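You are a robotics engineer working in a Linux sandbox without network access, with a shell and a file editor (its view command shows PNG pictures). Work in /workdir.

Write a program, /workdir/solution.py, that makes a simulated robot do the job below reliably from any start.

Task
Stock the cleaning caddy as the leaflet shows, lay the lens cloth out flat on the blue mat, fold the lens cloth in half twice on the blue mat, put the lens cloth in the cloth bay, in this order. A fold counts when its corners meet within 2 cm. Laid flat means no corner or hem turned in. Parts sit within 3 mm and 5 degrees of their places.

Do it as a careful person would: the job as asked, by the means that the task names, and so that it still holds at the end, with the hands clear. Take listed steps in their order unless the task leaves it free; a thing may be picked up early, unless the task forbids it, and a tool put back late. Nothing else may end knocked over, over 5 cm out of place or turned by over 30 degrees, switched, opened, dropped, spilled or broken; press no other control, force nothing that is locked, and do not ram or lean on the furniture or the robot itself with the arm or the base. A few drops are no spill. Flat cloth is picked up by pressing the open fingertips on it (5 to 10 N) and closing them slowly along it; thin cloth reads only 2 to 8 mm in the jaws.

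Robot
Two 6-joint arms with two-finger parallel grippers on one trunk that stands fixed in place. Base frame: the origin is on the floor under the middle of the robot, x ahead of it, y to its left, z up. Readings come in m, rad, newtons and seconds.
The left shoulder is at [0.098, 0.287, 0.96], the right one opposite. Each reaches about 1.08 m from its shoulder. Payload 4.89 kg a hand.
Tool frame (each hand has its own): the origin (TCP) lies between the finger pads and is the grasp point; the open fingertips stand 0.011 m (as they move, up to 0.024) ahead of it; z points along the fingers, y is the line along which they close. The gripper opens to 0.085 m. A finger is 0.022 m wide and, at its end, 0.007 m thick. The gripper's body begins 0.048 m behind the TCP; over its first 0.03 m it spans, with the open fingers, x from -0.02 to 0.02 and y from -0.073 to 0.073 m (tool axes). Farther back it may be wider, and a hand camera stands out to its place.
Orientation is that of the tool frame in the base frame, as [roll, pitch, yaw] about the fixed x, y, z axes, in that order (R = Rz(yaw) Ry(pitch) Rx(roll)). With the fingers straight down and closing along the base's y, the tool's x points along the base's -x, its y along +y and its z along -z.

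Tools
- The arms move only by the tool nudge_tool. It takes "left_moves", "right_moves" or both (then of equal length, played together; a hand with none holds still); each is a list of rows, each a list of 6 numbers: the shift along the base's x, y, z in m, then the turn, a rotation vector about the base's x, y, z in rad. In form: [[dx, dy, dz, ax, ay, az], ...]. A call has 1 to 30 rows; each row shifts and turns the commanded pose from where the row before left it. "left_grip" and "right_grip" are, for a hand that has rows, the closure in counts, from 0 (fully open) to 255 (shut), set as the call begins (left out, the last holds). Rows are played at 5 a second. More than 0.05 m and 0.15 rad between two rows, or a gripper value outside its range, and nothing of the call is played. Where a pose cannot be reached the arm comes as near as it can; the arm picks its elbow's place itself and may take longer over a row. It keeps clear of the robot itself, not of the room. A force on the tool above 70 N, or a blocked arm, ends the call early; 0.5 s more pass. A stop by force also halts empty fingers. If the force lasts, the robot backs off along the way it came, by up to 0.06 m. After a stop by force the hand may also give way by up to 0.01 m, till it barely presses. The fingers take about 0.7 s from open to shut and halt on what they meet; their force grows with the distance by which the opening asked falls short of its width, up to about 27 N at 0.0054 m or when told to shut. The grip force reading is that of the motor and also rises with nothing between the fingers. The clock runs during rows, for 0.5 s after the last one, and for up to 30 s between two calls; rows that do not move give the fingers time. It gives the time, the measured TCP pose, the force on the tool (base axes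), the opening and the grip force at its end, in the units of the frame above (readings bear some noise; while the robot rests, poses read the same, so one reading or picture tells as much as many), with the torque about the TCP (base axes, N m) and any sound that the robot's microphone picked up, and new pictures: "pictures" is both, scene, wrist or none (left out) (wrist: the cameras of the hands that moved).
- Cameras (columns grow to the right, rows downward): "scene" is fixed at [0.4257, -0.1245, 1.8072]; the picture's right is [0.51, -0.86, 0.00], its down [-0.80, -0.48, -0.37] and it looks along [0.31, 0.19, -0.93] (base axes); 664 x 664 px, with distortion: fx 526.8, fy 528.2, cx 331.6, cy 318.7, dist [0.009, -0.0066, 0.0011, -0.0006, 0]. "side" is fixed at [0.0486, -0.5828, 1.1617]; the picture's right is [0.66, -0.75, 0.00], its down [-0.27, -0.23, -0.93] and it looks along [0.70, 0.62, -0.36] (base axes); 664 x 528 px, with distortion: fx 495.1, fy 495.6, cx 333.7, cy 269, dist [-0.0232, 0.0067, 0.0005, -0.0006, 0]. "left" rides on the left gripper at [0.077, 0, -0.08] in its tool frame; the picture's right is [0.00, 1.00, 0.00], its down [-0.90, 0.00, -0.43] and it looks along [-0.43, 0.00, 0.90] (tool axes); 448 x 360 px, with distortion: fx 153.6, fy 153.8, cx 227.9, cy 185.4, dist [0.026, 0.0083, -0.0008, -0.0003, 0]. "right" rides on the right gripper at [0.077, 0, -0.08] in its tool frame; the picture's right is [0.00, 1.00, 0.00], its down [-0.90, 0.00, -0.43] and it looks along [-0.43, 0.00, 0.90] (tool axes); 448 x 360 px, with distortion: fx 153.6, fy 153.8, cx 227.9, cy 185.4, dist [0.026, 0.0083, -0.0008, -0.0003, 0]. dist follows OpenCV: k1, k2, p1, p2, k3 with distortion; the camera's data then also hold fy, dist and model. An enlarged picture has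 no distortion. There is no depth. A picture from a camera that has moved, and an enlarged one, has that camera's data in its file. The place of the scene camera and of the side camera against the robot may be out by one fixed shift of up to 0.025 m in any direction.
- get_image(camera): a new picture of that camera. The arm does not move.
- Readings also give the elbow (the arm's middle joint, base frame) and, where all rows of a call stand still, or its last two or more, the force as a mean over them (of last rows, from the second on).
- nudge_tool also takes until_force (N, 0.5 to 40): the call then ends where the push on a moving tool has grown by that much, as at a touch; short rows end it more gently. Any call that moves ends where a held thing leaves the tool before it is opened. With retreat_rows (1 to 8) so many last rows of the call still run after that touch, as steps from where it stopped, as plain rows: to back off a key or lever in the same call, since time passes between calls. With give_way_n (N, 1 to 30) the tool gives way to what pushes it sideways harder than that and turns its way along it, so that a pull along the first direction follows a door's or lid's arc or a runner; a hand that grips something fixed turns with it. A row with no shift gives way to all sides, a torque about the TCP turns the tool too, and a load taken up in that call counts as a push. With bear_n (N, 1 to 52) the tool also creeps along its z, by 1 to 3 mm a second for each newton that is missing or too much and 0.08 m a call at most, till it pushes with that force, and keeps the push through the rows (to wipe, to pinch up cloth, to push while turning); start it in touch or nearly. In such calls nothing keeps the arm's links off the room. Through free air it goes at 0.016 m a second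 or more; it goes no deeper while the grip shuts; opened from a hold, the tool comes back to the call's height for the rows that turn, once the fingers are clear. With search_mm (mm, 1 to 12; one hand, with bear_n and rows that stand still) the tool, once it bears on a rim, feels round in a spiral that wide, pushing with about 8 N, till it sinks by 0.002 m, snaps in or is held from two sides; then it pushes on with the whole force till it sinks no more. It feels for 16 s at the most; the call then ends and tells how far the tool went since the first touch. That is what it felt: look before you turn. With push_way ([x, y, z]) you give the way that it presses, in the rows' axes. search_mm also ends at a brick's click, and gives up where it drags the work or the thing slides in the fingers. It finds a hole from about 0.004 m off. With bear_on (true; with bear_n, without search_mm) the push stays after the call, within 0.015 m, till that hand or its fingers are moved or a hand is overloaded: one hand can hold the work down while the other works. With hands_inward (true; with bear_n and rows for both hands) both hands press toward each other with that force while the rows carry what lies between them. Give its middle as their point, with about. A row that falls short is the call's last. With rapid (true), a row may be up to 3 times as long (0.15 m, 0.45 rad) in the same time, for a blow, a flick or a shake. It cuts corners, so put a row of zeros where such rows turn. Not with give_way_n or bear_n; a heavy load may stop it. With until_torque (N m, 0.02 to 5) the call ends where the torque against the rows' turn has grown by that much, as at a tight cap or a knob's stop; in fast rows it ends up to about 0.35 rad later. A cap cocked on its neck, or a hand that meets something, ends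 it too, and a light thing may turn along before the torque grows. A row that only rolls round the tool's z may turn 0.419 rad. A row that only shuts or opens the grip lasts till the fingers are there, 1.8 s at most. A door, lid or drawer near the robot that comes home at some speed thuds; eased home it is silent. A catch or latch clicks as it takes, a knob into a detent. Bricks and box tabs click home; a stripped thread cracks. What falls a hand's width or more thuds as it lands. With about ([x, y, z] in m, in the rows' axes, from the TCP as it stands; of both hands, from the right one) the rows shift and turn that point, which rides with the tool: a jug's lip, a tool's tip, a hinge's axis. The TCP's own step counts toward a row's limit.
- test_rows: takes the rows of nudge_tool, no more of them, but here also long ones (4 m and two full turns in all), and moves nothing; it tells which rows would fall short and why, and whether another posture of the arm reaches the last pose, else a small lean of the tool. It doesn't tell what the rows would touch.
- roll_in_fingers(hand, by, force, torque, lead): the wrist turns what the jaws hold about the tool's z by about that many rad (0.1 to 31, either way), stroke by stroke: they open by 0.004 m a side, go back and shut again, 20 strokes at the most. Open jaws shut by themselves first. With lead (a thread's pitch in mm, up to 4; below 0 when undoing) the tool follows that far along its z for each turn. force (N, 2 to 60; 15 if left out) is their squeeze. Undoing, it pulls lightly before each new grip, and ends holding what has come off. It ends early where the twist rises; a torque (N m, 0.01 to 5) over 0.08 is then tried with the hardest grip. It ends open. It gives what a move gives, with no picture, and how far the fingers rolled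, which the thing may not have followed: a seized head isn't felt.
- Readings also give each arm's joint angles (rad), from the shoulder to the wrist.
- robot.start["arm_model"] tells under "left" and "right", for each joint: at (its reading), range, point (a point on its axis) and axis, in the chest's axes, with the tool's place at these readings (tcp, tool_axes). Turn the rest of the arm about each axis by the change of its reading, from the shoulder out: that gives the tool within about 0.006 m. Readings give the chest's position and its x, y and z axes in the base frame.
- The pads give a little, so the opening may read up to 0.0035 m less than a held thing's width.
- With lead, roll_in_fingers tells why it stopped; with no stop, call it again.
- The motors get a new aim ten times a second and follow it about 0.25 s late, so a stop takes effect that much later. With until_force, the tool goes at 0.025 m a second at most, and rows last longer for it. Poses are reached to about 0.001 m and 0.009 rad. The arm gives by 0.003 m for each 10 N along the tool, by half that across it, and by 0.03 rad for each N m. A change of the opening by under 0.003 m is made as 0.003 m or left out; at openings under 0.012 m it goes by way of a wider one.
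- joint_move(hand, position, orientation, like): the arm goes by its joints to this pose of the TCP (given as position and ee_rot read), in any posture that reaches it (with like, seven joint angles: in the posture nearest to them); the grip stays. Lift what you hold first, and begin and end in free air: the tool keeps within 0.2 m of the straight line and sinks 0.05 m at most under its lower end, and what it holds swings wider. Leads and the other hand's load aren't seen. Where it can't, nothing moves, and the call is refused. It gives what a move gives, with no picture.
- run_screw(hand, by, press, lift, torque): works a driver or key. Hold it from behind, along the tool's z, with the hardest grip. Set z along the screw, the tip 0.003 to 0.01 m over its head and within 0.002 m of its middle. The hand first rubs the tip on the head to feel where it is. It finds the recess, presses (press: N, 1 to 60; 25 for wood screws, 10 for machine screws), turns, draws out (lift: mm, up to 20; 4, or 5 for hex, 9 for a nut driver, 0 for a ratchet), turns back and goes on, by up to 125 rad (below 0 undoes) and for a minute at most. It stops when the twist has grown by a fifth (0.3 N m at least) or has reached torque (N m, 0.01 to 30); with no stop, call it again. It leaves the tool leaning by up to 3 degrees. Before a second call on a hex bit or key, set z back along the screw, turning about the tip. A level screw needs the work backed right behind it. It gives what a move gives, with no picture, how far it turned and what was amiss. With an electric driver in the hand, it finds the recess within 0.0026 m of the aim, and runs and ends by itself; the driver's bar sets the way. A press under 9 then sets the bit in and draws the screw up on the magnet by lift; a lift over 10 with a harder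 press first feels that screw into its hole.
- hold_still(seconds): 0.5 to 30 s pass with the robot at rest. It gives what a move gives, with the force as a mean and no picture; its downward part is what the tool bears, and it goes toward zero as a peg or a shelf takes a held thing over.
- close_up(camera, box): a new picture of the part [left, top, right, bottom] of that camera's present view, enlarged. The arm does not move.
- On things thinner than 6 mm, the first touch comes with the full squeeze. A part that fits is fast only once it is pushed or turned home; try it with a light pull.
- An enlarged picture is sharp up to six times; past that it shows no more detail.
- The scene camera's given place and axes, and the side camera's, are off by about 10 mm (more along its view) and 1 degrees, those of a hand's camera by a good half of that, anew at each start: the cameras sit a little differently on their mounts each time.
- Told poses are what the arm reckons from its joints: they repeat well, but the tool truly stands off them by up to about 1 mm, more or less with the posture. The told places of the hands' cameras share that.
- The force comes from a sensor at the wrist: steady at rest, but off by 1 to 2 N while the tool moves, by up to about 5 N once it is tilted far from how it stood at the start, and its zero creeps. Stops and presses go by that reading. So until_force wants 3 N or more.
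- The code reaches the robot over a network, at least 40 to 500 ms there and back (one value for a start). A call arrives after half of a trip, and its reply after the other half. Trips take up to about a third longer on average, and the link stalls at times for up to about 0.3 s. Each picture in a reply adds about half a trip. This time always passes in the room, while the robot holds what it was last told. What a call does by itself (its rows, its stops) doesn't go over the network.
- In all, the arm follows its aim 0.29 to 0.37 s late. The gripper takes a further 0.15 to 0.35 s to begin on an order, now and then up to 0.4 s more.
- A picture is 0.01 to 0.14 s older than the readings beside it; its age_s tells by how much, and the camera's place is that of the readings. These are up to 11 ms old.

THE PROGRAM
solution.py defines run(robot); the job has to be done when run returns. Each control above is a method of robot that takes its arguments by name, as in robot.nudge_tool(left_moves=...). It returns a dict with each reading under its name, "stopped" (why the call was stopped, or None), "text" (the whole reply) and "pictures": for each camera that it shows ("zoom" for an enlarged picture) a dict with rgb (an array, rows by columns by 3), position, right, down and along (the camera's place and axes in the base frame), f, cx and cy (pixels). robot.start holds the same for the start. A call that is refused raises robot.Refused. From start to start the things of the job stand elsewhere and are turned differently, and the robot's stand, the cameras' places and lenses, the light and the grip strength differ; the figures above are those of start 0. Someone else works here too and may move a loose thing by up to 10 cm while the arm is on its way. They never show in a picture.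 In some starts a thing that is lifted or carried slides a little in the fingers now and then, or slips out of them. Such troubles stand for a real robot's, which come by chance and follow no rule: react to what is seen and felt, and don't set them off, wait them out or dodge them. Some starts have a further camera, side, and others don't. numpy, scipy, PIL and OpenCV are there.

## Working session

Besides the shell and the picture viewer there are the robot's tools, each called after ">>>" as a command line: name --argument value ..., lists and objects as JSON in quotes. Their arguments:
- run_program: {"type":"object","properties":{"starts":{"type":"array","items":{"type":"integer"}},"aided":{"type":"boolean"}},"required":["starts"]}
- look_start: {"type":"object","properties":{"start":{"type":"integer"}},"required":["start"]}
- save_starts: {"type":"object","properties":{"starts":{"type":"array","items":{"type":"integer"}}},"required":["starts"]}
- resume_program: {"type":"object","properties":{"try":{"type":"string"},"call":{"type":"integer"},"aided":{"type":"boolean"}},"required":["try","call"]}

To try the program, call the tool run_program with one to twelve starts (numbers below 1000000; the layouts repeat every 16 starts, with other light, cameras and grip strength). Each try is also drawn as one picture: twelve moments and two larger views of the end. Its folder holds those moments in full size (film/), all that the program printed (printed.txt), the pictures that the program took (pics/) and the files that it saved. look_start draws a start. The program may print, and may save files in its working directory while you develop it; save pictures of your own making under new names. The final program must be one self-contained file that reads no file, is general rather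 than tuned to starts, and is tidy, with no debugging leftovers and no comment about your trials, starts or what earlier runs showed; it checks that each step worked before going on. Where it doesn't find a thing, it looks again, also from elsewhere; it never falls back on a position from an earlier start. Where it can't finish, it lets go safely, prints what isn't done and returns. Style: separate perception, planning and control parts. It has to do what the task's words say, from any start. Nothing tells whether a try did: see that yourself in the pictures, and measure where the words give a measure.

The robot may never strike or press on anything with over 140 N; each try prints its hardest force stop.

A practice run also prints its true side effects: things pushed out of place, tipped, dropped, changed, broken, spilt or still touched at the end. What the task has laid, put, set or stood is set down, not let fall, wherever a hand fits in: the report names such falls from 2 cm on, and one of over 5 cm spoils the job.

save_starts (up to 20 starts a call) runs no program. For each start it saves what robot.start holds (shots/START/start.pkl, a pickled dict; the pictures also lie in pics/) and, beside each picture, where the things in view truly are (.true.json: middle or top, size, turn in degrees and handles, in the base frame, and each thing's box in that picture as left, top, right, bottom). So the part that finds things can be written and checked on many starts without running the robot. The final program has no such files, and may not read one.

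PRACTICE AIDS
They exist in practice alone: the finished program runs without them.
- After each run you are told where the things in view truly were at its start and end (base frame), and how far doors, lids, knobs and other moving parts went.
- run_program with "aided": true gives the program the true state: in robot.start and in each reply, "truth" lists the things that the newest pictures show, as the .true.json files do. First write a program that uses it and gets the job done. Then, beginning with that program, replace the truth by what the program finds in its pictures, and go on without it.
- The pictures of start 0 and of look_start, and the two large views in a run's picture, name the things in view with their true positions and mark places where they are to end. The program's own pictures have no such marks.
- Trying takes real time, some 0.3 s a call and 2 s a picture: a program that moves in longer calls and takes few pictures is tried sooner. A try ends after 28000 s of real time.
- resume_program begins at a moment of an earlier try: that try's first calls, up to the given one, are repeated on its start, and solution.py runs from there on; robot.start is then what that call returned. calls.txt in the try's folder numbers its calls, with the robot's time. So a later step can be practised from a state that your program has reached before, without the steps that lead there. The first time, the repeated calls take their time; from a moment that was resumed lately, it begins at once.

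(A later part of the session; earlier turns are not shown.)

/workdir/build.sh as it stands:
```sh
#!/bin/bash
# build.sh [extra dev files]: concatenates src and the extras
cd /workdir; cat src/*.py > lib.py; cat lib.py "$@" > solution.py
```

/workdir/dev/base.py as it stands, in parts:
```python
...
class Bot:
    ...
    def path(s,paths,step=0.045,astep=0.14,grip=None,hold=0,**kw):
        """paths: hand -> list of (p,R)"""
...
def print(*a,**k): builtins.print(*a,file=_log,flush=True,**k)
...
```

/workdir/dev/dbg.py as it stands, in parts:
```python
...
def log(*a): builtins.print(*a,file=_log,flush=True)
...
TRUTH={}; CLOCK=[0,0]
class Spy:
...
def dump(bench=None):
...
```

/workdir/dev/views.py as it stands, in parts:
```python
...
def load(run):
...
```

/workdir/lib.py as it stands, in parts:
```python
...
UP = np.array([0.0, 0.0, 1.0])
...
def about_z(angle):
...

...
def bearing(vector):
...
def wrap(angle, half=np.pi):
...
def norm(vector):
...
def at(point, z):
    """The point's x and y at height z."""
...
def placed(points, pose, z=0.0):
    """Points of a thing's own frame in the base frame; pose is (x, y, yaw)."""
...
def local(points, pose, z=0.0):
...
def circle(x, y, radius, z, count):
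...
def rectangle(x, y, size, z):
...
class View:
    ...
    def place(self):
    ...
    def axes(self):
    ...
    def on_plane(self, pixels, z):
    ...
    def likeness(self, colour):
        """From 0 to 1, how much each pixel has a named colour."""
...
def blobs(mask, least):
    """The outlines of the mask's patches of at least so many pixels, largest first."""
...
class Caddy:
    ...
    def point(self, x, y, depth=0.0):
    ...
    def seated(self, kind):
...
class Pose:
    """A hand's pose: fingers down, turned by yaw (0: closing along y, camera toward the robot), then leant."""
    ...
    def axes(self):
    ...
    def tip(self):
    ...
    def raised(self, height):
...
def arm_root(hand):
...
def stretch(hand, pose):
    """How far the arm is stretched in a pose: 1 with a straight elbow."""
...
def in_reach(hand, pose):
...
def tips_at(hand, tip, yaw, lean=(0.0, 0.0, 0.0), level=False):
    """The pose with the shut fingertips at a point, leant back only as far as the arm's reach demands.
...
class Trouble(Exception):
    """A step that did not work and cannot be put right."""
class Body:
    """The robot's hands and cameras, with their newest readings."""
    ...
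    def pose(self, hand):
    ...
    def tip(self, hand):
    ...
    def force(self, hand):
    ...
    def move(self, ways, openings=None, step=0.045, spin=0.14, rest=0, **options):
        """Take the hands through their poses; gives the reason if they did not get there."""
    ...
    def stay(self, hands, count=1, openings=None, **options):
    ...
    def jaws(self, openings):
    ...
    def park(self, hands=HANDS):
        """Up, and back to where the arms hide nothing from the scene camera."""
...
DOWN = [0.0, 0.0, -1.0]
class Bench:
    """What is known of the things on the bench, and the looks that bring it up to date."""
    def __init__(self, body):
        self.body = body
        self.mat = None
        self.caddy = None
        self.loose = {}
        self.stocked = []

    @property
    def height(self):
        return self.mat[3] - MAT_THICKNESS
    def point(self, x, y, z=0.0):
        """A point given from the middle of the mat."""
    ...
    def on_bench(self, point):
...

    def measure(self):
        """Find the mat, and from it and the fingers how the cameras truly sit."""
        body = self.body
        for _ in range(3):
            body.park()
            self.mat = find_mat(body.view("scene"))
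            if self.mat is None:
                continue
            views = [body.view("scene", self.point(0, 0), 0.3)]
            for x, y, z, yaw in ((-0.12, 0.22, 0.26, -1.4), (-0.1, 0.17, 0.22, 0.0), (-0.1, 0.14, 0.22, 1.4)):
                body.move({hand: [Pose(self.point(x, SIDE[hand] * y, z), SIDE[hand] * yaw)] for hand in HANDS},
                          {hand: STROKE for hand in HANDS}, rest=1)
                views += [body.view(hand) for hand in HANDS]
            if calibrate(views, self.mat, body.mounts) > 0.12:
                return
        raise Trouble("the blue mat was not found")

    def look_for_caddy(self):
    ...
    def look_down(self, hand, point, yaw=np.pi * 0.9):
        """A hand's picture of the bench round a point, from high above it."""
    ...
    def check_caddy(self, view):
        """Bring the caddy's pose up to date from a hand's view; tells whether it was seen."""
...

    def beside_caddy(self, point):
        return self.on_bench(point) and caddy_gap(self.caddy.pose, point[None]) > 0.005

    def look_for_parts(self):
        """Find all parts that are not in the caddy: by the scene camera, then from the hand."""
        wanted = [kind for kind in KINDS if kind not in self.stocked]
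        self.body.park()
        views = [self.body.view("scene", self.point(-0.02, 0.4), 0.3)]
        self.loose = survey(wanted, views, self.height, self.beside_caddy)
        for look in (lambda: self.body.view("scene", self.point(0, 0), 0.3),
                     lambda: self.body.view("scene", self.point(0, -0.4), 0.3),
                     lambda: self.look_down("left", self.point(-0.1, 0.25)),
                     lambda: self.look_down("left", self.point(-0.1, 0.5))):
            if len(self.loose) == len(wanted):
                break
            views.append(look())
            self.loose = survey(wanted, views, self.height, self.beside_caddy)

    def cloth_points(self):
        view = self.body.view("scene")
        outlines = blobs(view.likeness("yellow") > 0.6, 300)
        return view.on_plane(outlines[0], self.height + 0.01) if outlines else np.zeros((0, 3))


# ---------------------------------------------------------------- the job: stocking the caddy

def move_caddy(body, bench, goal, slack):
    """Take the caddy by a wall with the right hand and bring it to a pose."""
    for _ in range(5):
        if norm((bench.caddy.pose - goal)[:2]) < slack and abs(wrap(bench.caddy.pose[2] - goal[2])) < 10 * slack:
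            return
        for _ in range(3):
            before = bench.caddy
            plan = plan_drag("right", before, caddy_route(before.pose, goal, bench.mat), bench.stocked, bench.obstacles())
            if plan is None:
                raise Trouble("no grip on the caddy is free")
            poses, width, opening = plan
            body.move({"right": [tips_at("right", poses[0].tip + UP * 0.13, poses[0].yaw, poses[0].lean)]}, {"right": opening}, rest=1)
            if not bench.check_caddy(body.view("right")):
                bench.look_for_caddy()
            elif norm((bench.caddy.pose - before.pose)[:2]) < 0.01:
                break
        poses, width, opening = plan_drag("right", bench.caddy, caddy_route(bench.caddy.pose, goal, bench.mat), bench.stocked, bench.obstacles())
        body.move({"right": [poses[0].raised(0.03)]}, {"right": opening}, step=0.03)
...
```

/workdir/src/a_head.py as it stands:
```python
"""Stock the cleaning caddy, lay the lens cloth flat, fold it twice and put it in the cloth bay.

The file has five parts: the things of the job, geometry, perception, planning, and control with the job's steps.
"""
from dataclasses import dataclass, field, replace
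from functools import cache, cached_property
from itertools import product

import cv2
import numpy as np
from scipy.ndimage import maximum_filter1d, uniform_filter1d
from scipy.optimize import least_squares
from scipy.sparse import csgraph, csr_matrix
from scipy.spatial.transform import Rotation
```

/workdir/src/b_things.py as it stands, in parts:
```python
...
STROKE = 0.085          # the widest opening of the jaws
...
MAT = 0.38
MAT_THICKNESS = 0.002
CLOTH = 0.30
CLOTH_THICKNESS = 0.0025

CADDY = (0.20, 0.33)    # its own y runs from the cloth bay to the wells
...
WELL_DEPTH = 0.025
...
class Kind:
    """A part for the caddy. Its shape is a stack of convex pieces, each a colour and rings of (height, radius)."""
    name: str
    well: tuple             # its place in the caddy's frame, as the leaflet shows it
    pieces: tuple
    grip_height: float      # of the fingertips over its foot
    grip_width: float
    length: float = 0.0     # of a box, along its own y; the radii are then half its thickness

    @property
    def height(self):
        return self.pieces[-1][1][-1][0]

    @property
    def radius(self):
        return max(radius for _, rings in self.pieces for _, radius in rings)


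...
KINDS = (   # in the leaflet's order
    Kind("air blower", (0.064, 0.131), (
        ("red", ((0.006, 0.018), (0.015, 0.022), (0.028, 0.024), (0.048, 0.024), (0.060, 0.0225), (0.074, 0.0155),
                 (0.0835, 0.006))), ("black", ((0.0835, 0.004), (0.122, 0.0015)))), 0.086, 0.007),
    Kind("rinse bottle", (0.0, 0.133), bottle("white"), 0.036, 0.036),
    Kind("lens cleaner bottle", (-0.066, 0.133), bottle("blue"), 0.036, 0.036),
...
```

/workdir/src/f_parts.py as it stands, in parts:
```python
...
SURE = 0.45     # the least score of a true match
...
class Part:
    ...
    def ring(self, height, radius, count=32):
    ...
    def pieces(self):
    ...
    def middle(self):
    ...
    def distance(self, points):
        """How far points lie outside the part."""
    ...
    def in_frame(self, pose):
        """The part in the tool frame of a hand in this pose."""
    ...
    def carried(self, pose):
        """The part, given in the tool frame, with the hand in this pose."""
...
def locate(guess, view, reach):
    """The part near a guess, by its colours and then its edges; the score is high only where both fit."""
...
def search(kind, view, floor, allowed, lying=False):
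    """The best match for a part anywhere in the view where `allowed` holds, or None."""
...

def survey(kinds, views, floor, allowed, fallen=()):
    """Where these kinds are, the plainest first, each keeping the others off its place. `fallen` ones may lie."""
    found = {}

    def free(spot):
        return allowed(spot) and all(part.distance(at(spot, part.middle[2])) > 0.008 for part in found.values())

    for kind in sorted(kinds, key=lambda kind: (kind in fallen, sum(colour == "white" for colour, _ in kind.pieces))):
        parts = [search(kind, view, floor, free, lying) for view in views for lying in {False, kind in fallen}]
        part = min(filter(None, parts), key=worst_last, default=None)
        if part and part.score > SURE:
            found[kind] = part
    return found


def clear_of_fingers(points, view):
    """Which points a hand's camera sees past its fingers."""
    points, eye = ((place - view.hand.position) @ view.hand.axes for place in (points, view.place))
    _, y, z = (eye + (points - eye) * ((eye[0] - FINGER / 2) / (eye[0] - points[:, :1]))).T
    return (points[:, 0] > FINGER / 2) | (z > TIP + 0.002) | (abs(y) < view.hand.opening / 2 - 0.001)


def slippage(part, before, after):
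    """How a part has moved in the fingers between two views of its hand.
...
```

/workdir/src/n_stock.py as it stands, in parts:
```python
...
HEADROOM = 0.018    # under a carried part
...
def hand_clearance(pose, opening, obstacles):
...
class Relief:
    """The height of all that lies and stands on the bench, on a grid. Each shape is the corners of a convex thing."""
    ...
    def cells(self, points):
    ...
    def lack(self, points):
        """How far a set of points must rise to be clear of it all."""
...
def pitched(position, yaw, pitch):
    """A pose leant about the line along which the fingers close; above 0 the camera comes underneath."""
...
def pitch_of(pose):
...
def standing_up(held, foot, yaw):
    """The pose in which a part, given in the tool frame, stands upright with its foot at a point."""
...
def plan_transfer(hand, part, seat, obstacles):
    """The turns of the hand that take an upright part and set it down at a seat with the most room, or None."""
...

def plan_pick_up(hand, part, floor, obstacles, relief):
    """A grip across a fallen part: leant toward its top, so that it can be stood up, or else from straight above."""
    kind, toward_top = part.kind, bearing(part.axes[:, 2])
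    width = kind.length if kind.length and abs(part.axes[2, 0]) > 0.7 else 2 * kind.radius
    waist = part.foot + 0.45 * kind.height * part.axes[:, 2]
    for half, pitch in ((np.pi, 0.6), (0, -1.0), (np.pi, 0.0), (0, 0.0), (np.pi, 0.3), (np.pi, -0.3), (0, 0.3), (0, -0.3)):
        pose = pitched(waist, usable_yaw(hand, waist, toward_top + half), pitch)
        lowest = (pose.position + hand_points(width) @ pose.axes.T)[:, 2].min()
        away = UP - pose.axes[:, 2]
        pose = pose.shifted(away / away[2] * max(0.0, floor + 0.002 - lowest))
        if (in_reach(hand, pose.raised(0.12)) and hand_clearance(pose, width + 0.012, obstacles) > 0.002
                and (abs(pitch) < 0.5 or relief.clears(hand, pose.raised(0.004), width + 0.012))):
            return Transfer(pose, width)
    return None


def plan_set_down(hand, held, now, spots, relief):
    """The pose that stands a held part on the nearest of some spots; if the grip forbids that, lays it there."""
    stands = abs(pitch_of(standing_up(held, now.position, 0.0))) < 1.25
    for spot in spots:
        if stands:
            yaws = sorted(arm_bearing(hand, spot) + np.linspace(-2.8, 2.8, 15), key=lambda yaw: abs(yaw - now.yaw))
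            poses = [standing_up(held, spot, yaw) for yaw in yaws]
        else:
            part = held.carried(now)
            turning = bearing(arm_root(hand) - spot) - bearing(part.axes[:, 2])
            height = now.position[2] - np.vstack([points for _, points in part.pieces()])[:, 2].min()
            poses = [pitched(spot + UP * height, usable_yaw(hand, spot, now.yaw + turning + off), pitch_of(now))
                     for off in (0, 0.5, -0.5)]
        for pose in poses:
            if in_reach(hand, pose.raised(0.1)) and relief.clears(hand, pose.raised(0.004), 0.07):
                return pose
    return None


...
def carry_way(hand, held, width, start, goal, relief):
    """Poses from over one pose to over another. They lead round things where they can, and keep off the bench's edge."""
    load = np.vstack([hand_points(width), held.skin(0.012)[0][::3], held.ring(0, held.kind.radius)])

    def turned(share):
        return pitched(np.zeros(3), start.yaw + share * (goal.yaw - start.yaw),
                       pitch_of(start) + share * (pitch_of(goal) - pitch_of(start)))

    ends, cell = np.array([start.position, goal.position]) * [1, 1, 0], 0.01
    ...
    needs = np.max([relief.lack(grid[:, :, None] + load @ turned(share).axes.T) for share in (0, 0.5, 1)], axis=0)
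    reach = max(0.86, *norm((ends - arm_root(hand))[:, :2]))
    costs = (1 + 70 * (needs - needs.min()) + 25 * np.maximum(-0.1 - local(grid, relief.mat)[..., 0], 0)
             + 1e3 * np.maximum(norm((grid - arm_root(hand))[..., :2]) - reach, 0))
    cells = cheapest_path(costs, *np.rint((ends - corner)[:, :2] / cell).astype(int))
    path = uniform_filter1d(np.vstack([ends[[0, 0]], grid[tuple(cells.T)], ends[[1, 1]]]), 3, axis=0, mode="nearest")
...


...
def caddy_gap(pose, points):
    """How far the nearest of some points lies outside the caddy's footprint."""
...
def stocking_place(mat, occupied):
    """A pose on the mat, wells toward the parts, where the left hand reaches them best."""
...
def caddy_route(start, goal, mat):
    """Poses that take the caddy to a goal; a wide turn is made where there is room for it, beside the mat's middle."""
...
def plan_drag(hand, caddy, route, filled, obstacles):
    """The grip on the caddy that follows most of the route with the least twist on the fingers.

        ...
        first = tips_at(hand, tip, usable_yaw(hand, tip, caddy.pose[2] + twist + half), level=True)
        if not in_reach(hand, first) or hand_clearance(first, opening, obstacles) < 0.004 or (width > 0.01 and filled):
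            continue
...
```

```bash
cd /workdir && python3 - <<'E'
p='/workdir/src/t_stock.py'; s=open(p).read()
head=s[:s.index('    def beside_caddy')]
head=head.replace('''        self.stocked = []
''','''        self.stocked = []
        self.fallen = set()
        self.heap = np.zeros((0, 3))
''').replace('''    def measure(self):''','''    def floor(self, point):
        """The height of the bench or the mat at a point."""
        return self.mat[3] if abs(local(point, self.mat)[:2]).max() < MAT / 2 else self.height

    def relief(self, without=None):
        shapes = [points for part in self.obstacles(without) for _, points in part.pieces()]
        shapes += [placed(rectangle(0, 0, (MAT, MAT), 0), self.mat, self.mat[3]), placed(LEAFLET, self.mat, self.height),
                   placed(rectangle(0, 0, CADDY, 0), self.caddy.pose, self.caddy.top), self.heap]
        return Relief(self.mat, filter(len, shapes))

    def free_spots(self, near, relief):
        """Level places with room round them, the nearest to a point first."""
        spots = [self.point(x, y) for x in np.arange(-0.1, 0.11, 0.025) for y in np.arange(-0.1, 0.56, 0.025)
                 if abs(y - MAT / 2) > 0.03]
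        spots = [at(spot, self.floor(spot)) for spot in spots
                 if relief.lack(np.vstack([circle(*spot[:2], radius, spot[2] + 0.003, 24) for radius in (0.02, 0.045, 0.07)])) < 0]
        return sorted(spots, key=lambda spot: norm(spot - near))

    def measure(self):''')
rest='''    def look_for_parts(self):
        """Find all parts that are not in their wells: by the scene camera, then from the hand."""
        body = self.body
        body.park()
        self.loose = {}
        for look in (lambda: body.view("scene", self.point(-0.02, 0.4), 0.3),
                     lambda: body.view("scene", self.point(0, 0), 0.3),
                     lambda: self.look_down("left", self.point(-0.1, 0.15)),
                     lambda: self.look_down("left", self.point(-0.1, 0.45)),
                     lambda: self.look_down("left", self.point(0.0, 0.3), 0.0)):
            view = look()
            self.find_parts([kind for kind in KINDS if kind not in self.stocked and kind not in self.loose], view)
            if len(self.loose) + len(self.stocked) == len(KINDS):
                return

    def find_parts(self, kinds, view):
        """Search a view for parts, the plainest first, each keeping the others off its place."""
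        for kind in sorted(kinds, key=lambda kind: (kind in self.fallen, sum(colour == "white" for colour, _ in kind.pieces))):
            others = self.obstacles(kind)

            def free(spot, in_caddy):
                return (self.on_bench(spot) and (caddy_gap(self.caddy.pose, spot[None]) < 0) == in_caddy
                        and all(part.distance(at(spot, part.middle[2])) > 0.008 for part in others))

            ways = [(self.height, False, False)]
            if kind in self.fallen:
                ways += [(self.height, False, True), *product((self.caddy.top, self.caddy.top - WELL_DEPTH), [True], (False, True))]
            parts = [search(kind, view, floor, partial(free, in_caddy=in_caddy), lying) for floor, in_caddy, lying in ways]
            part = min(filter(None, parts), key=worst_last, default=None)
            if part and part.score > SURE:
                beside = caddy_gap(self.caddy.pose, part.middle[None]) > 0
                self.loose[kind] = replace(part, foot=part.foot + UP * beside * (self.floor(part.middle) - self.height))
                err(self.loose[kind],'found')

    def look_for_heap(self):
        view = self.body.view("scene")
        outlines = blobs(view.likeness("yellow") > 0.6, 300)
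        if outlines:
            self.heap = view.on_plane(outlines[0], self.height + 0.008) + UP * 0.008


# ---------------------------------------------------------------- the job: stocking the caddy

def at_height(pose, z):
    return pose.raised(z - pose.position[2])


def move_caddy(body, bench, goal, slack):
    """Take the caddy with the right hand and bring it to a pose: the empty one is lifted, the full one is drawn."""
    def plan():
        found = plan_drag("right", bench.caddy, caddy_route(bench.caddy.pose, goal, bench.mat), bench.stocked, bench.obstacles())
        if found is None:
            raise Trouble("no grip on the caddy is free")
        return found

    for _ in range(8):
        before = bench.caddy
        if norm((before.pose - goal)[:2]) < slack and abs(wrap(before.pose[2] - goal[2])) < 5 * slack:
            return
        (first, *_), _, opening = plan()
        body.move({"right": [tips_at("right", first.tip + UP * 0.13, first.yaw, first.lean)]}, {"right": opening}, rest=1)
        if bench.check_caddy(body.view("right")) and norm((bench.caddy.pose - before.pose)[:2]) < 0.01:
            poses, width, opening = plan()
            body.move({"right": [poses[0].raised(0.03)]}, {"right": opening}, step=0.03)
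            if not body.move({"right": poses[:1]}, until_force=8):
                body.jaws({"right": 0.0})
                if abs(body.opening("right") - width) < 0.005:
                    lift = 0.001 if bench.stocked else 0.012
                    body.move({"right": [poses[0].raised(lift)]}, step=0.006)
                    log('lifted',body.force('right'),body.readings['right_wrist_torque'],CLOCK)
                    body.move({"right": [pose.raised(lift) for pose in poses[1:]]}, step=0.032, spin=0.13, until_force=20)
                    log('dragged',body.force('right'),body.readings['right_wrist_torque'],body.opening('right'),CLOCK)
                    body.move({"right": [at_height(body.pose("right"), poses[0].position[2] + 0.001)]}, until_force=9)
                body.jaws({"right": opening})
            body.move({"right": [body.pose("right").raised(0.03)]})
        bench.look_for_caddy()
        cad(bench,'after drag',goal)
    raise Trouble("the caddy could not be brought to its place")


class Grasp:
    """A part in the left hand, watched by that hand's camera."""

    def __init__(self, body, part):
        self.body, self.kind = body, part.kind
        state = body.state("left")
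        self.part = replace(part, foot=part.foot - state.axes[:, 1] * part.in_frame(state).middle[1])
        self.held = self.part.in_frame(state)
        self.first_view = self.look()

    def look(self):
        return self.body.view("left", self.body.tip("left"), 0.07)

    def holds(self):
        """Whether the part is still in the fingers; finds how it sits there."""
        if self.body.opening("left") < 0.0015:
            return False
        self.held = slippage(self.part, self.first_view, self.look())
        err(replace(self.held.carried(self.body.state('left')),score=self.held.score),'  held %.1f deg %s'%(np.degrees(np.arccos(min(1,self.held.carried(self.body.state('left')).axes[2,2]))),(self.held.middle-self.part.in_frame(self.first_view.hand).middle).round(3)))
        return self.held.score > 0.3

    def let_go(self, play):
        """Open a little and rise clear of the part."""
        body = self.body
        body.jaws({"left": body.opening("left") + 2 * play})
        top = self.held.carried(body.state("left")).middle[2] + self.kind.height / 2
        body.move({"left": [body.pose("left").raised(max(0.03, top + 0.02 - body.tip("left")[2]))]}, step=0.03, rest=1)


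def hover_over(body, bench, pose, opening):
    """Go over all that stands on the bench to a place above a pose."""
    ceiling = max(0.1 + bench.height, *(part.middle[2] + part.kind.height / 2 for part in bench.obstacles())) + 0.025
    way = [tips_at("left", at(p.tip, max(ceiling, p.tip[2])), p.yaw, p.lean) for p in (body.pose("left"), pose)]
    return body.move({"left": way}, {"left": opening}, rest=1)


def take_part(body, bench, kind):
    """Grip a part with the left hand. Gives the grasp and the hand's turn at the well, or None if it was not there."""
    part, obstacles = bench.loose[kind], bench.obstacles(kind)
    if part.upright:
        plan = plan_transfer("left", part, bench.caddy.seated(kind), obstacles)
    else:
        plan = plan_pick_up("left", part, obstacles, bench.relief(kind))
    if plan is None:
        raise Trouble(f"the {kind.name} or its well is out of reach")
    opening = plan.width + 0.014
    hover_over(body, bench, plan.grip if part.upright else Pose(part.middle, plan.grip.yaw), opening if part.upright else STROKE)
    seen = locate(part, body.view("left", part.middle, 0.075), 0.012)
    err(seen,'seen'); log('  plan',plan.grip.yaw,pitch_of(plan.grip),plan.put_yaw,hand_clearance(plan.grip,opening,obstacles))
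    if seen.score < SURE:
        bench.fallen.add(kind)
        return None
    turning = seen.axes @ part.axes.T
    grip = Pose(seen.foot + turning @ (plan.grip.position - part.foot), plan.grip.yaw + bearing(turning[:, 0]), turning @ plan.grip.lean)
    way = [at_height(grip, body.pose("left").position[2] - 0.012), grip]
    if kind in bench.fallen:
        body.move({"left": way[:1]}, {"left": opening})
        body.move({"left": way[1:]}, until_force=6)
    else:
        body.move({"left": way}, step=0.025)
    body.jaws({"left": 0.0})
    log('  grip',body.opening('left'),plan.width,body.readings['left_finger_force'],body.force('left'),body.pose('left').position-grip.position)
    if abs(body.opening("left") - plan.width) > 0.005 or norm(body.pose("left").position - grip.position) > 0.008:
        body.jaws({"left": opening})
        body.move({"left": way[:1]}, step=0.03)
        return None
    del bench.loose[kind]
    return Grasp(body, seen), plan.put_yaw


def carry(body, bench, grasp, goal):
    """Bring the held part over the pose that `goal` gives for it, with a look at it before the caddy and at the end."""
    for _ in range(4):
        held, relief = grasp.held, bench.relief()
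        way = carry_way("left", held, body.opening("left"), body.pose("left"), goal(held), relief)
        apart = [caddy_gap(bench.caddy.pose, pose.position[None]) > 0.07 for pose in way]
        leg = way[:apart.index(False)] if apart[1] and not apart[-1] else way
        log('  way',[int(1000*(held.carried(p).middle[2]-held.kind.height/2-bench.height)) for p in leg])
        stopped = body.move({"left": leg}, step=0.03, rest=1)
        if not grasp.holds():
            return False
        if not stopped and leg is way and norm(goal(grasp.held).position - goal(held).position) < 0.01:
            return True
    return False


def set_down(body, bench, grasp):
    """Put the held part on a free place of the bench."""
    relief, now = bench.relief(), body.pose("left")
    spots = bench.free_spots(now.position, relief)

    def goal(held):
        return plan_set_down("left", held, now, spots, relief) or at_height(now, bench.height + 0.03)

    log('  set down',goal(grasp.held))
    carry(body, bench, grasp, goal)
    put_down_here(body, bench, grasp)


def put_down_here(body, bench, grasp):
    if body.opening("left") > 0.0015:
        body.move({"left": [at_height(body.pose("left"), bench.height + 0.015)]}, until_force=4)
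    grasp.let_go(0.007)
    bench.fallen.add(grasp.kind)


def put_part(body, bench, grasp, yaw):
    """Carry the held part to its well and stand it in; tells whether it went home."""
    kind = grasp.kind

    def home(held):
        turning = wrap(bench.caddy.pose[2] + np.pi / 2 - yaw, np.pi / 2) if kind.length else 0.0
        return standing_up(held, bench.caddy.seated(kind).foot, yaw + turning)

    def short():
        return body.pose("left").position[2] - home(grasp.held).position[2]

    for _ in range(2):
        if not carry(body, bench, grasp, home):
            put_down_here(body, bench, grasp)
            return False
        bench.check_caddy(body.view("left"))
        cad(bench,'  wrist')
        goal = home(grasp.held)
        if hand_clearance(goal, body.opening("left") + 0.008, bench.obstacles()) < 0:
            break
        body.move({"left": [at_height(goal, body.pose("left").position[2] - 0.005), goal.raised(WELL_DEPTH + 0.008)]}, step=0.015)
        body.move({"left": [goal.raised(-0.005)]}, until_force=6)
        log('  depth left',body.pose('left').position-goal.position,body.force('left'))
        if short() > WELL_DEPTH - 0.006:
            body.stay(["left"], 3, bear_n=8, search_mm=6, push_way=DOWN)
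            log('  searched',body.pose('left').position-goal.position,body.force('left'))
        if short() < WELL_DEPTH - 0.006:
            felt_home = abs(short()) < 0.004 and grasp.holds() and abs(short()) < 0.004
            grasp.let_go(0.004)
            seat = bench.caddy.seated(kind)
            seen = locate(seat, body.view("left", seat.middle, 0.075), 0.004)
            err(seen,'  seated %s'%felt_home)
            if seen.score > (0.25 if felt_home else 0.4):
                bench.stocked.append(kind)
                return True
            bench.fallen.add(kind)
            return False
        body.move({"left": [body.pose("left").raised(HEADROOM)]}, step=0.01)
    set_down(body, bench, grasp)
    return False


def stock_part(body, bench, kind):
    for _ in range(9):
        part = bench.loose.get(kind)
        if part and part.upright and norm(part.foot - bench.caddy.seated(kind).foot) < 0.004:
            bench.stocked.append(bench.loose.pop(kind).kind)
            return
        taken = part and take_part(body, bench, kind)
        if taken and taken[1] is None:
            set_down(body, bench, taken[0])
        elif taken and put_part(body, bench, *taken):
            return
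        elif not part:
            bench.fallen.add(kind)
        log('AGAIN',kind.name)
        bench.look_for_caddy()
        bench.look_for_parts()
    raise Trouble(f"the {kind.name} is not in its well")


def stock_caddy(body, bench):
    """Bring the caddy within the left hand's reach, stock it, and draw it off the mat."""
    bench.look_for_caddy()
    bench.look_for_heap()
    bench.look_for_parts()
    occupied = np.vstack([bench.heap] + [part.ring(0, part.kind.radius) for part in bench.loose.values()])
    move_caddy(body, bench, stocking_place(bench.mat, occupied), 0.02)
    for kind in KINDS:
        stock_part(body, bench, kind)
    bench.look_for_caddy()
    move_caddy(body, bench, np.array([*bench.point(-0.05, -0.44)[:2], bench.mat[2]]), 0.025)


'''
open(p,'w').write(head+rest)
p='/workdir/src/f_parts.py'; s=open(p).read()
a=s.index('def survey('); b=s.index('def clear_of_fingers'); s=s[:a]+s[b:]
open(p,'w').write(s)
p='/workdir/src/a_head.py'; s=open(p).read()
s=s.replace("cache, cached_property","cache, cached_property, partial"); open(p,'w').write(s)
p='/workdir/src/b_things.py'; s=open(p).read()
s=s.replace("CLOTH = 0.30\n","LEAFLET = [(x, y, 0.3) for x in (0.235, 0.4) for y in (-0.3, 0.3)]    # its room behind the mat\nCLOTH = 0.30\n"); open(p,'w').write(s)
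p='/workdir/src/n_stock.py'; s=open(p).read()
s=s.replace("def plan_pick_up(hand, part, floor, obstacles, relief):","def plan_pick_up(hand, part, obstacles, relief):")
s=s.replace("    waist = part.foot + 0.45 * kind.height * part.axes[:, 2]\n","    waist = part.foot + 0.45 * kind.height * part.axes[:, 2]\n    floor = part.bottom\n")
s=s.replace("now.position[2] - np.vstack([points for _, points in part.pieces()])[:, 2].min()","now.position[2] - part.bottom")
s=s.replace("or (width > 0.01 and filled):","or (width > 0.01) == bool(filled):")
s=s.replace("""        if not in_reach(hand, first) or hand""","""        if not in_reach(hand, first) or hand""")
open(p,'w').write(s)
p='/workdir/src/f_parts.py'; s=open(p).read()
s=s.replace('''    @property
    def upright(self):''','''    @property
    def bottom(self):
        return min(points[:, 2].min() for _, points in self.pieces())

    @property
    def upright(self):''')
open(p,'w').write(s)
E
cat > dev/t9.py <<'E'
import sys; sys.path.insert(0,'/workdir')
from lib import *
import json,time
np.set_printoptions(precision=3,suppress=True,linewidth=170); ims=[]
for s in range(16):
    T={t['name']:t for t in json.load(open(f'/workdir/shots/{s}/pics/000_scene.true.json'))['things']}
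    b=Bench(None); mat=b.mat=np.array([*T['blue mat']['top'][:2],0,0.742]); c=T['cleaning caddy']; cad=Caddy(np.array([*c['centre'][:2],np.radians(c['yaw'])]),0.772)
    loose=b.loose={k:Part(k,at(T[k.name]['centre'],0.74),about_z(np.radians(T[k.name]['yaw']+90))) for k in KINDS if k.name in T}
    b.heap=np.array(T['lens cloth']['corners'])*[1,1,0]+UP*0.756
    occ=np.vstack([b.heap]+[p.ring(0,p.kind.radius) for p in loose.values()]); t0=time.time()
    g=stocking_place(mat,occ); r=caddy_route(cad.pose,g,mat); p=plan_drag('right',cad,r,[],list(loose.values())); 
    print(s,g-mat[:3],len(r)+1,len(p[0]),p[1],end=' | '); b.caddy=cad=Caddy(g,0.772); t0=time.time()
    R=b.relief(); im=cv2.cvtColor(np.clip((R.heights-0.73)*2000,0,255).astype(np.uint8),cv2.COLOR_GRAY2BGR)
    for k in list(loose):
        part=loose.pop(k); ob=b.obstacles(); seat=cad.seated(k); pl=plan_transfer('left',part,seat,ob)
        if pl is None: print('NONE',end=' '); continue
        held=part.in_frame(pl.grip); w=carry_way('left',held,k.grip_width,pl.grip,standing_up(held,seat.foot,pl.put_yaw),b.relief())
        h=[1000*(held.carried(q).foot[2]-0.74) for q in w]
        print('%d/%d/%d s%.2f'%(h[0],np.median(h),h[-1],max(stretch('left',q) for q in w)),end=', '); b.stocked.append(k)
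        cv2.polylines(im,[R.cells(np.array([q.position for q in w]))[:,::-1].copy()],False,tuple(int(x) for x in np.random.default_rng(len(b.stocked)).integers(60,255,3)))
    print('%.1fs'%(time.time()-t0)); ims.append(im[60:190,220:410][::-1,::-1])
cv2.imwrite('/workdir/v/a.png',cv2.resize(np.vstack([np.hstack(ims[k:k+4]) for k in range(0,16,4)]),None,fx=1.6,fy=1.6))
E
./build.sh; python3 dev/t9.py
```

```text
0 [-0.11 -0.04  0.  ] 10 10 0.0235 | 18/19/50 s0.87, 18/18/50 s0.78, 33/33/50 s0.80, 18/33/50 s0.93, 18/18/50 s0.80, 18/19/73 s0.77, 18/19/50 s0.93, 1.0s
1 [-0.11  0.02  0.  ] 15 15 0.0235 | 18/19/50 s0.89, 18/18/50 s0.81, 18/30/50 s0.85, 18/38/100 s0.89, 18/18/50 s0.82, 18/18/73 s0.83, 18/22/108 s0.95, 0.9s
2 [-0.11 -0.02  0.  ] 14 14 0.0235 | 18/33/50 s0.94, 19/50/50 s0.85, 18/19/50 s0.79, 18/18/108 s0.94, 18/18/50 s0.92, 18/27/50 s0.82, 18/50/108 s0.97, 0.9s
3 [-0.11  0.02  0.  ] 37 27 0.0235 | 18/50/50 s0.96, 18/50/50 s0.86, 18/50/50 s0.87, 18/18/100 s0.94, 18/66/50 s0.87, 18/18/73 s0.87, 18/50/108 s1.01, 0.9s
4 [-0.11 -0.02  0.  ] 24 24 0.0235 | 18/33/50 s0.91, 18/18/50 s0.80, 18/28/50 s0.83, 18/18/108 s0.88, 18/66/50 s0.82, 18/19/73 s0.79, 18/41/108 s0.94, 0.9s
5 [-0.11 -0.02  0.  ] 30 30 0.0235 | 18/33/50 s0.88, 19/50/50 s0.80, 18/19/50 s0.80, 18/18/108 s0.88, 18/22/50 s0.82, 18/50/73 s0.79, 18/19/108 s0.95, 0.9s
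6 [-0.11 -0.04  0.  ] 38 26 0.0235 | 18/19/50 s0.84, 18/18/50 s0.76, 18/18/50 s0.75, 18/26/50 s0.93, 18/18/50 s0.76, 18/22/73 s0.75, 18/19/50 s0.92, 0.9s
7 [-0.07 -0.06  0.3 ] 33 30 0.0235 | 18/19/50 s0.91, 18/19/50 s0.91, 18/19/50 s0.87, 18/19/100 s0.96, 19/83/50 s0.96, 18/30/100 s0.94, 18/19/108 s0.94, 0.8s
8 [-0.11 -0.02  0.  ] 19 19 0.0235 | 18/18/50 s0.88, 19/50/50 s0.80, 18/18/50 s0.75, 18/18/108 s0.88, 18/58/50 s0.82, 18/50/73 s0.79, 18/19/108 s0.95, 0.9s
9 [-0.11 -0.02  0.  ] 23 23 0.0235 | 18/19/50 s0.90, 18/40/50 s0.80, 19/50/50 s0.74, 18/34/100 s0.88, 18/22/50 s0.82, 18/19/73 s0.79, 18/36/108 s0.94, 0.9s
10 [-0.11 -0.04  0.  ] 32 32 0.0235 | 18/33/50 s0.87, 18/19/50 s0.78, 18/21/50 s0.73, 18/33/50 s0.93, 18/50/50 s0.80, 18/19/73 s0.78, 18/19/50 s0.93, 1.0s
11 [-0.11  0.    0.  ] 13 13 0.0235 | 18/33/50 s0.93, 18/30/50 s0.90, 18/50/50 s0.84, 18/18/108 s0.92, 18/83/50 s0.85, 18/61/73 s0.83, 18/19/108 s0.94, 0.9s
12 [-0.11 -0.04  0.  ] 13 13 0.0235 | 18/19/50 s0.84, 18/19/50 s0.75, 18/23/50 s0.72, 18/26/50 s0.92, 18/19/50 s0.76, 18/19/50 s0.72, 18/19/50 s0.92, 0.9s
13 [-0.11 -0.02  0.  ] 32 32 0.0235 | 18/33/50 s0.92, 18/19/50 s0.80, 18/19/50 s0.74, 18/19/100 s0.88, 33/44/50 s0.85, 18/35/73 s0.84, 18/50/108 s0.94, 0.9s
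14 [-0.11 -0.02  0.  ] 27 27 0.0235 | 18/19/50 s0.88, 19/50/50 s0.80, 19/50/50 s0.75, 18/18/108 s0.88, 18/18/50 s0.82, 18/18/73 s0.79, 18/33/108 s0.94, 0.9s
15 [-0.11  0.    0.  ] 35 26 0.0235 | 18/33/50 s0.95, 18/19/50 s0.87, 18/50/50 s0.81, 18/28/108 s0.95, 18/62/50 s0.89, 18/18/73 s0.86, 19/68/108 s0.97, 0.9s
```

View /workdir/v/a.png

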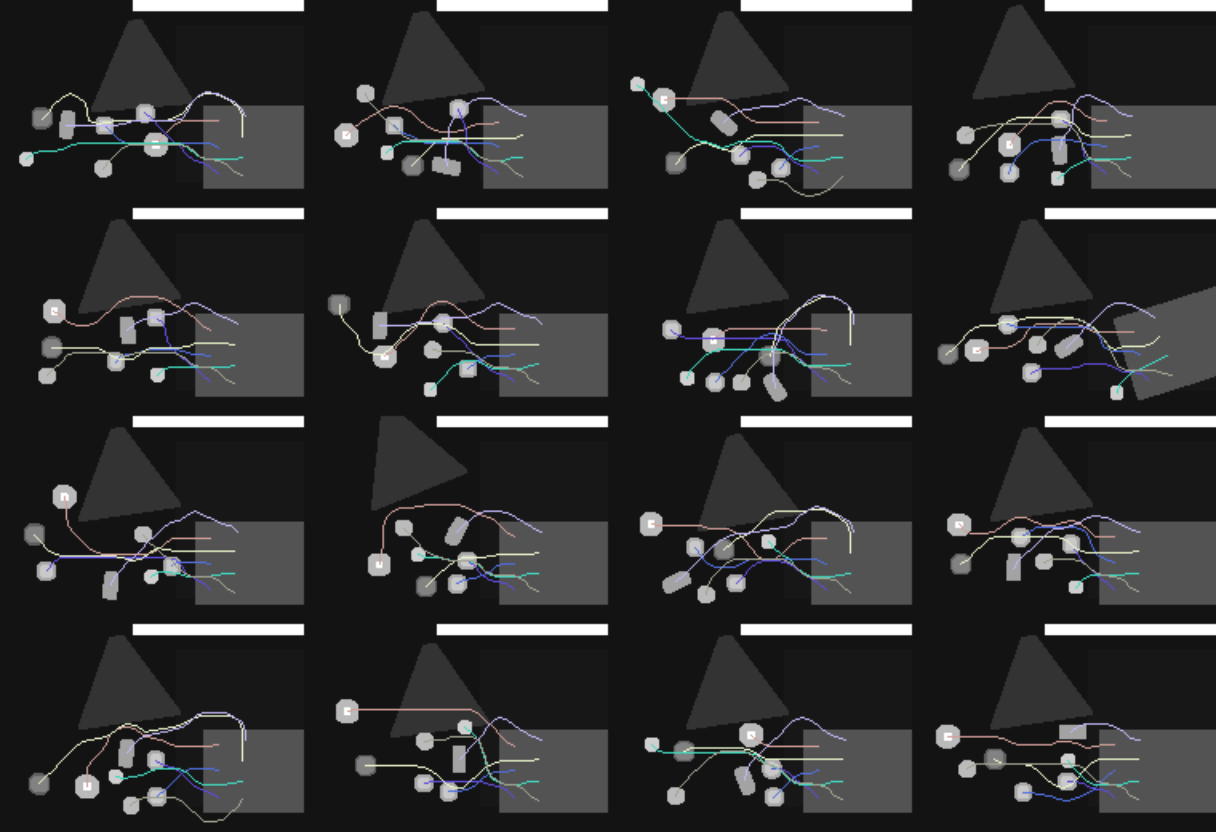

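```bash
cd /workdir && python3 - <<'E'
p='/workdir/src/n_stock.py'; s=open(p).read()
s=s.replace('''    reach = max(0.86, *norm((ends - arm_root(hand))[:, :2]))
    costs = (1 + 70 * (needs - needs.min()) + 25 * np.maximum(-0.1 - local(grid, relief.mat)[..., 0], 0)
             + 1e3 * np.maximum(norm((grid - arm_root(hand))[..., :2]) - reach, 0))
''','''    costs = (1 + 70 * (needs - needs.min()) + 900 * np.maximum(-0.1 - local(grid, relief.mat)[..., 0], 0) ** 2
             + 300 * np.maximum(norm((grid - arm_root(hand))[..., :2]) - 0.89, 0))
''')
open(p,'w').write(s)
E
cat > dev/e18.py <<'E'
def run(robot):
    robot=Spy(robot); body=Body(robot); bench=Bench(body); n=int(os.getcwd().split('start')[-1]); rng=np.random.default_rng(n)
    try:
        bench.measure(); log(bench.mat,TRUTH['blue mat']['top'])
        if n<16: stock_caddy(body,bench)
        else:
            bench.look_for_caddy(); bench.look_for_heap(); bench.look_for_parts()
            occupied = np.vstack([bench.heap] + [part.ring(0, part.kind.radius) for part in bench.loose.values()])
            kind=KINDS[n%7]; g,_=take_part(body,bench,kind); R=bench.relief(); now=body.pose('left')
            spot=[s for s in bench.free_spots(now.position,R) if s[0]>bench.mat[0]-0.06 and s[1]>bench.mat[1]+0.1][0]
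            body.move({'left':[now.raised(0.11)]}); yaw=rng.uniform(-1.5,1.5)
            p=pitched(spot+UP*0.16,yaw,-0.85); body.move({'left':[p]},rest=1); g.holds()
            body.move({'left':[p.raised(spot[2]+0.003-g.held.carried(p).bottom)]},step=0.02); body.jaws({'left':0.075}); body.move({'left':[p]})
            bench.fallen.add(kind); bench.look_for_parts(); log('LAID',TRUTH[kind.name])
            occupied = np.vstack([bench.heap] + [points for part in bench.loose.values() for _,points in part.pieces()])
            move_caddy(body, bench, stocking_place(bench.mat, occupied), 0.02)
            stock_part(body,bench,kind)
    except Trouble as e: log('TROUBLE',e)
    finally: dump(bench)
E
./build.sh dev/dbg.py dev/e18.py; python3 dev/t9.py | grep -o "s1.0.\|s0.99\|s0.98\|NONE"
```

```text
(no output)
```

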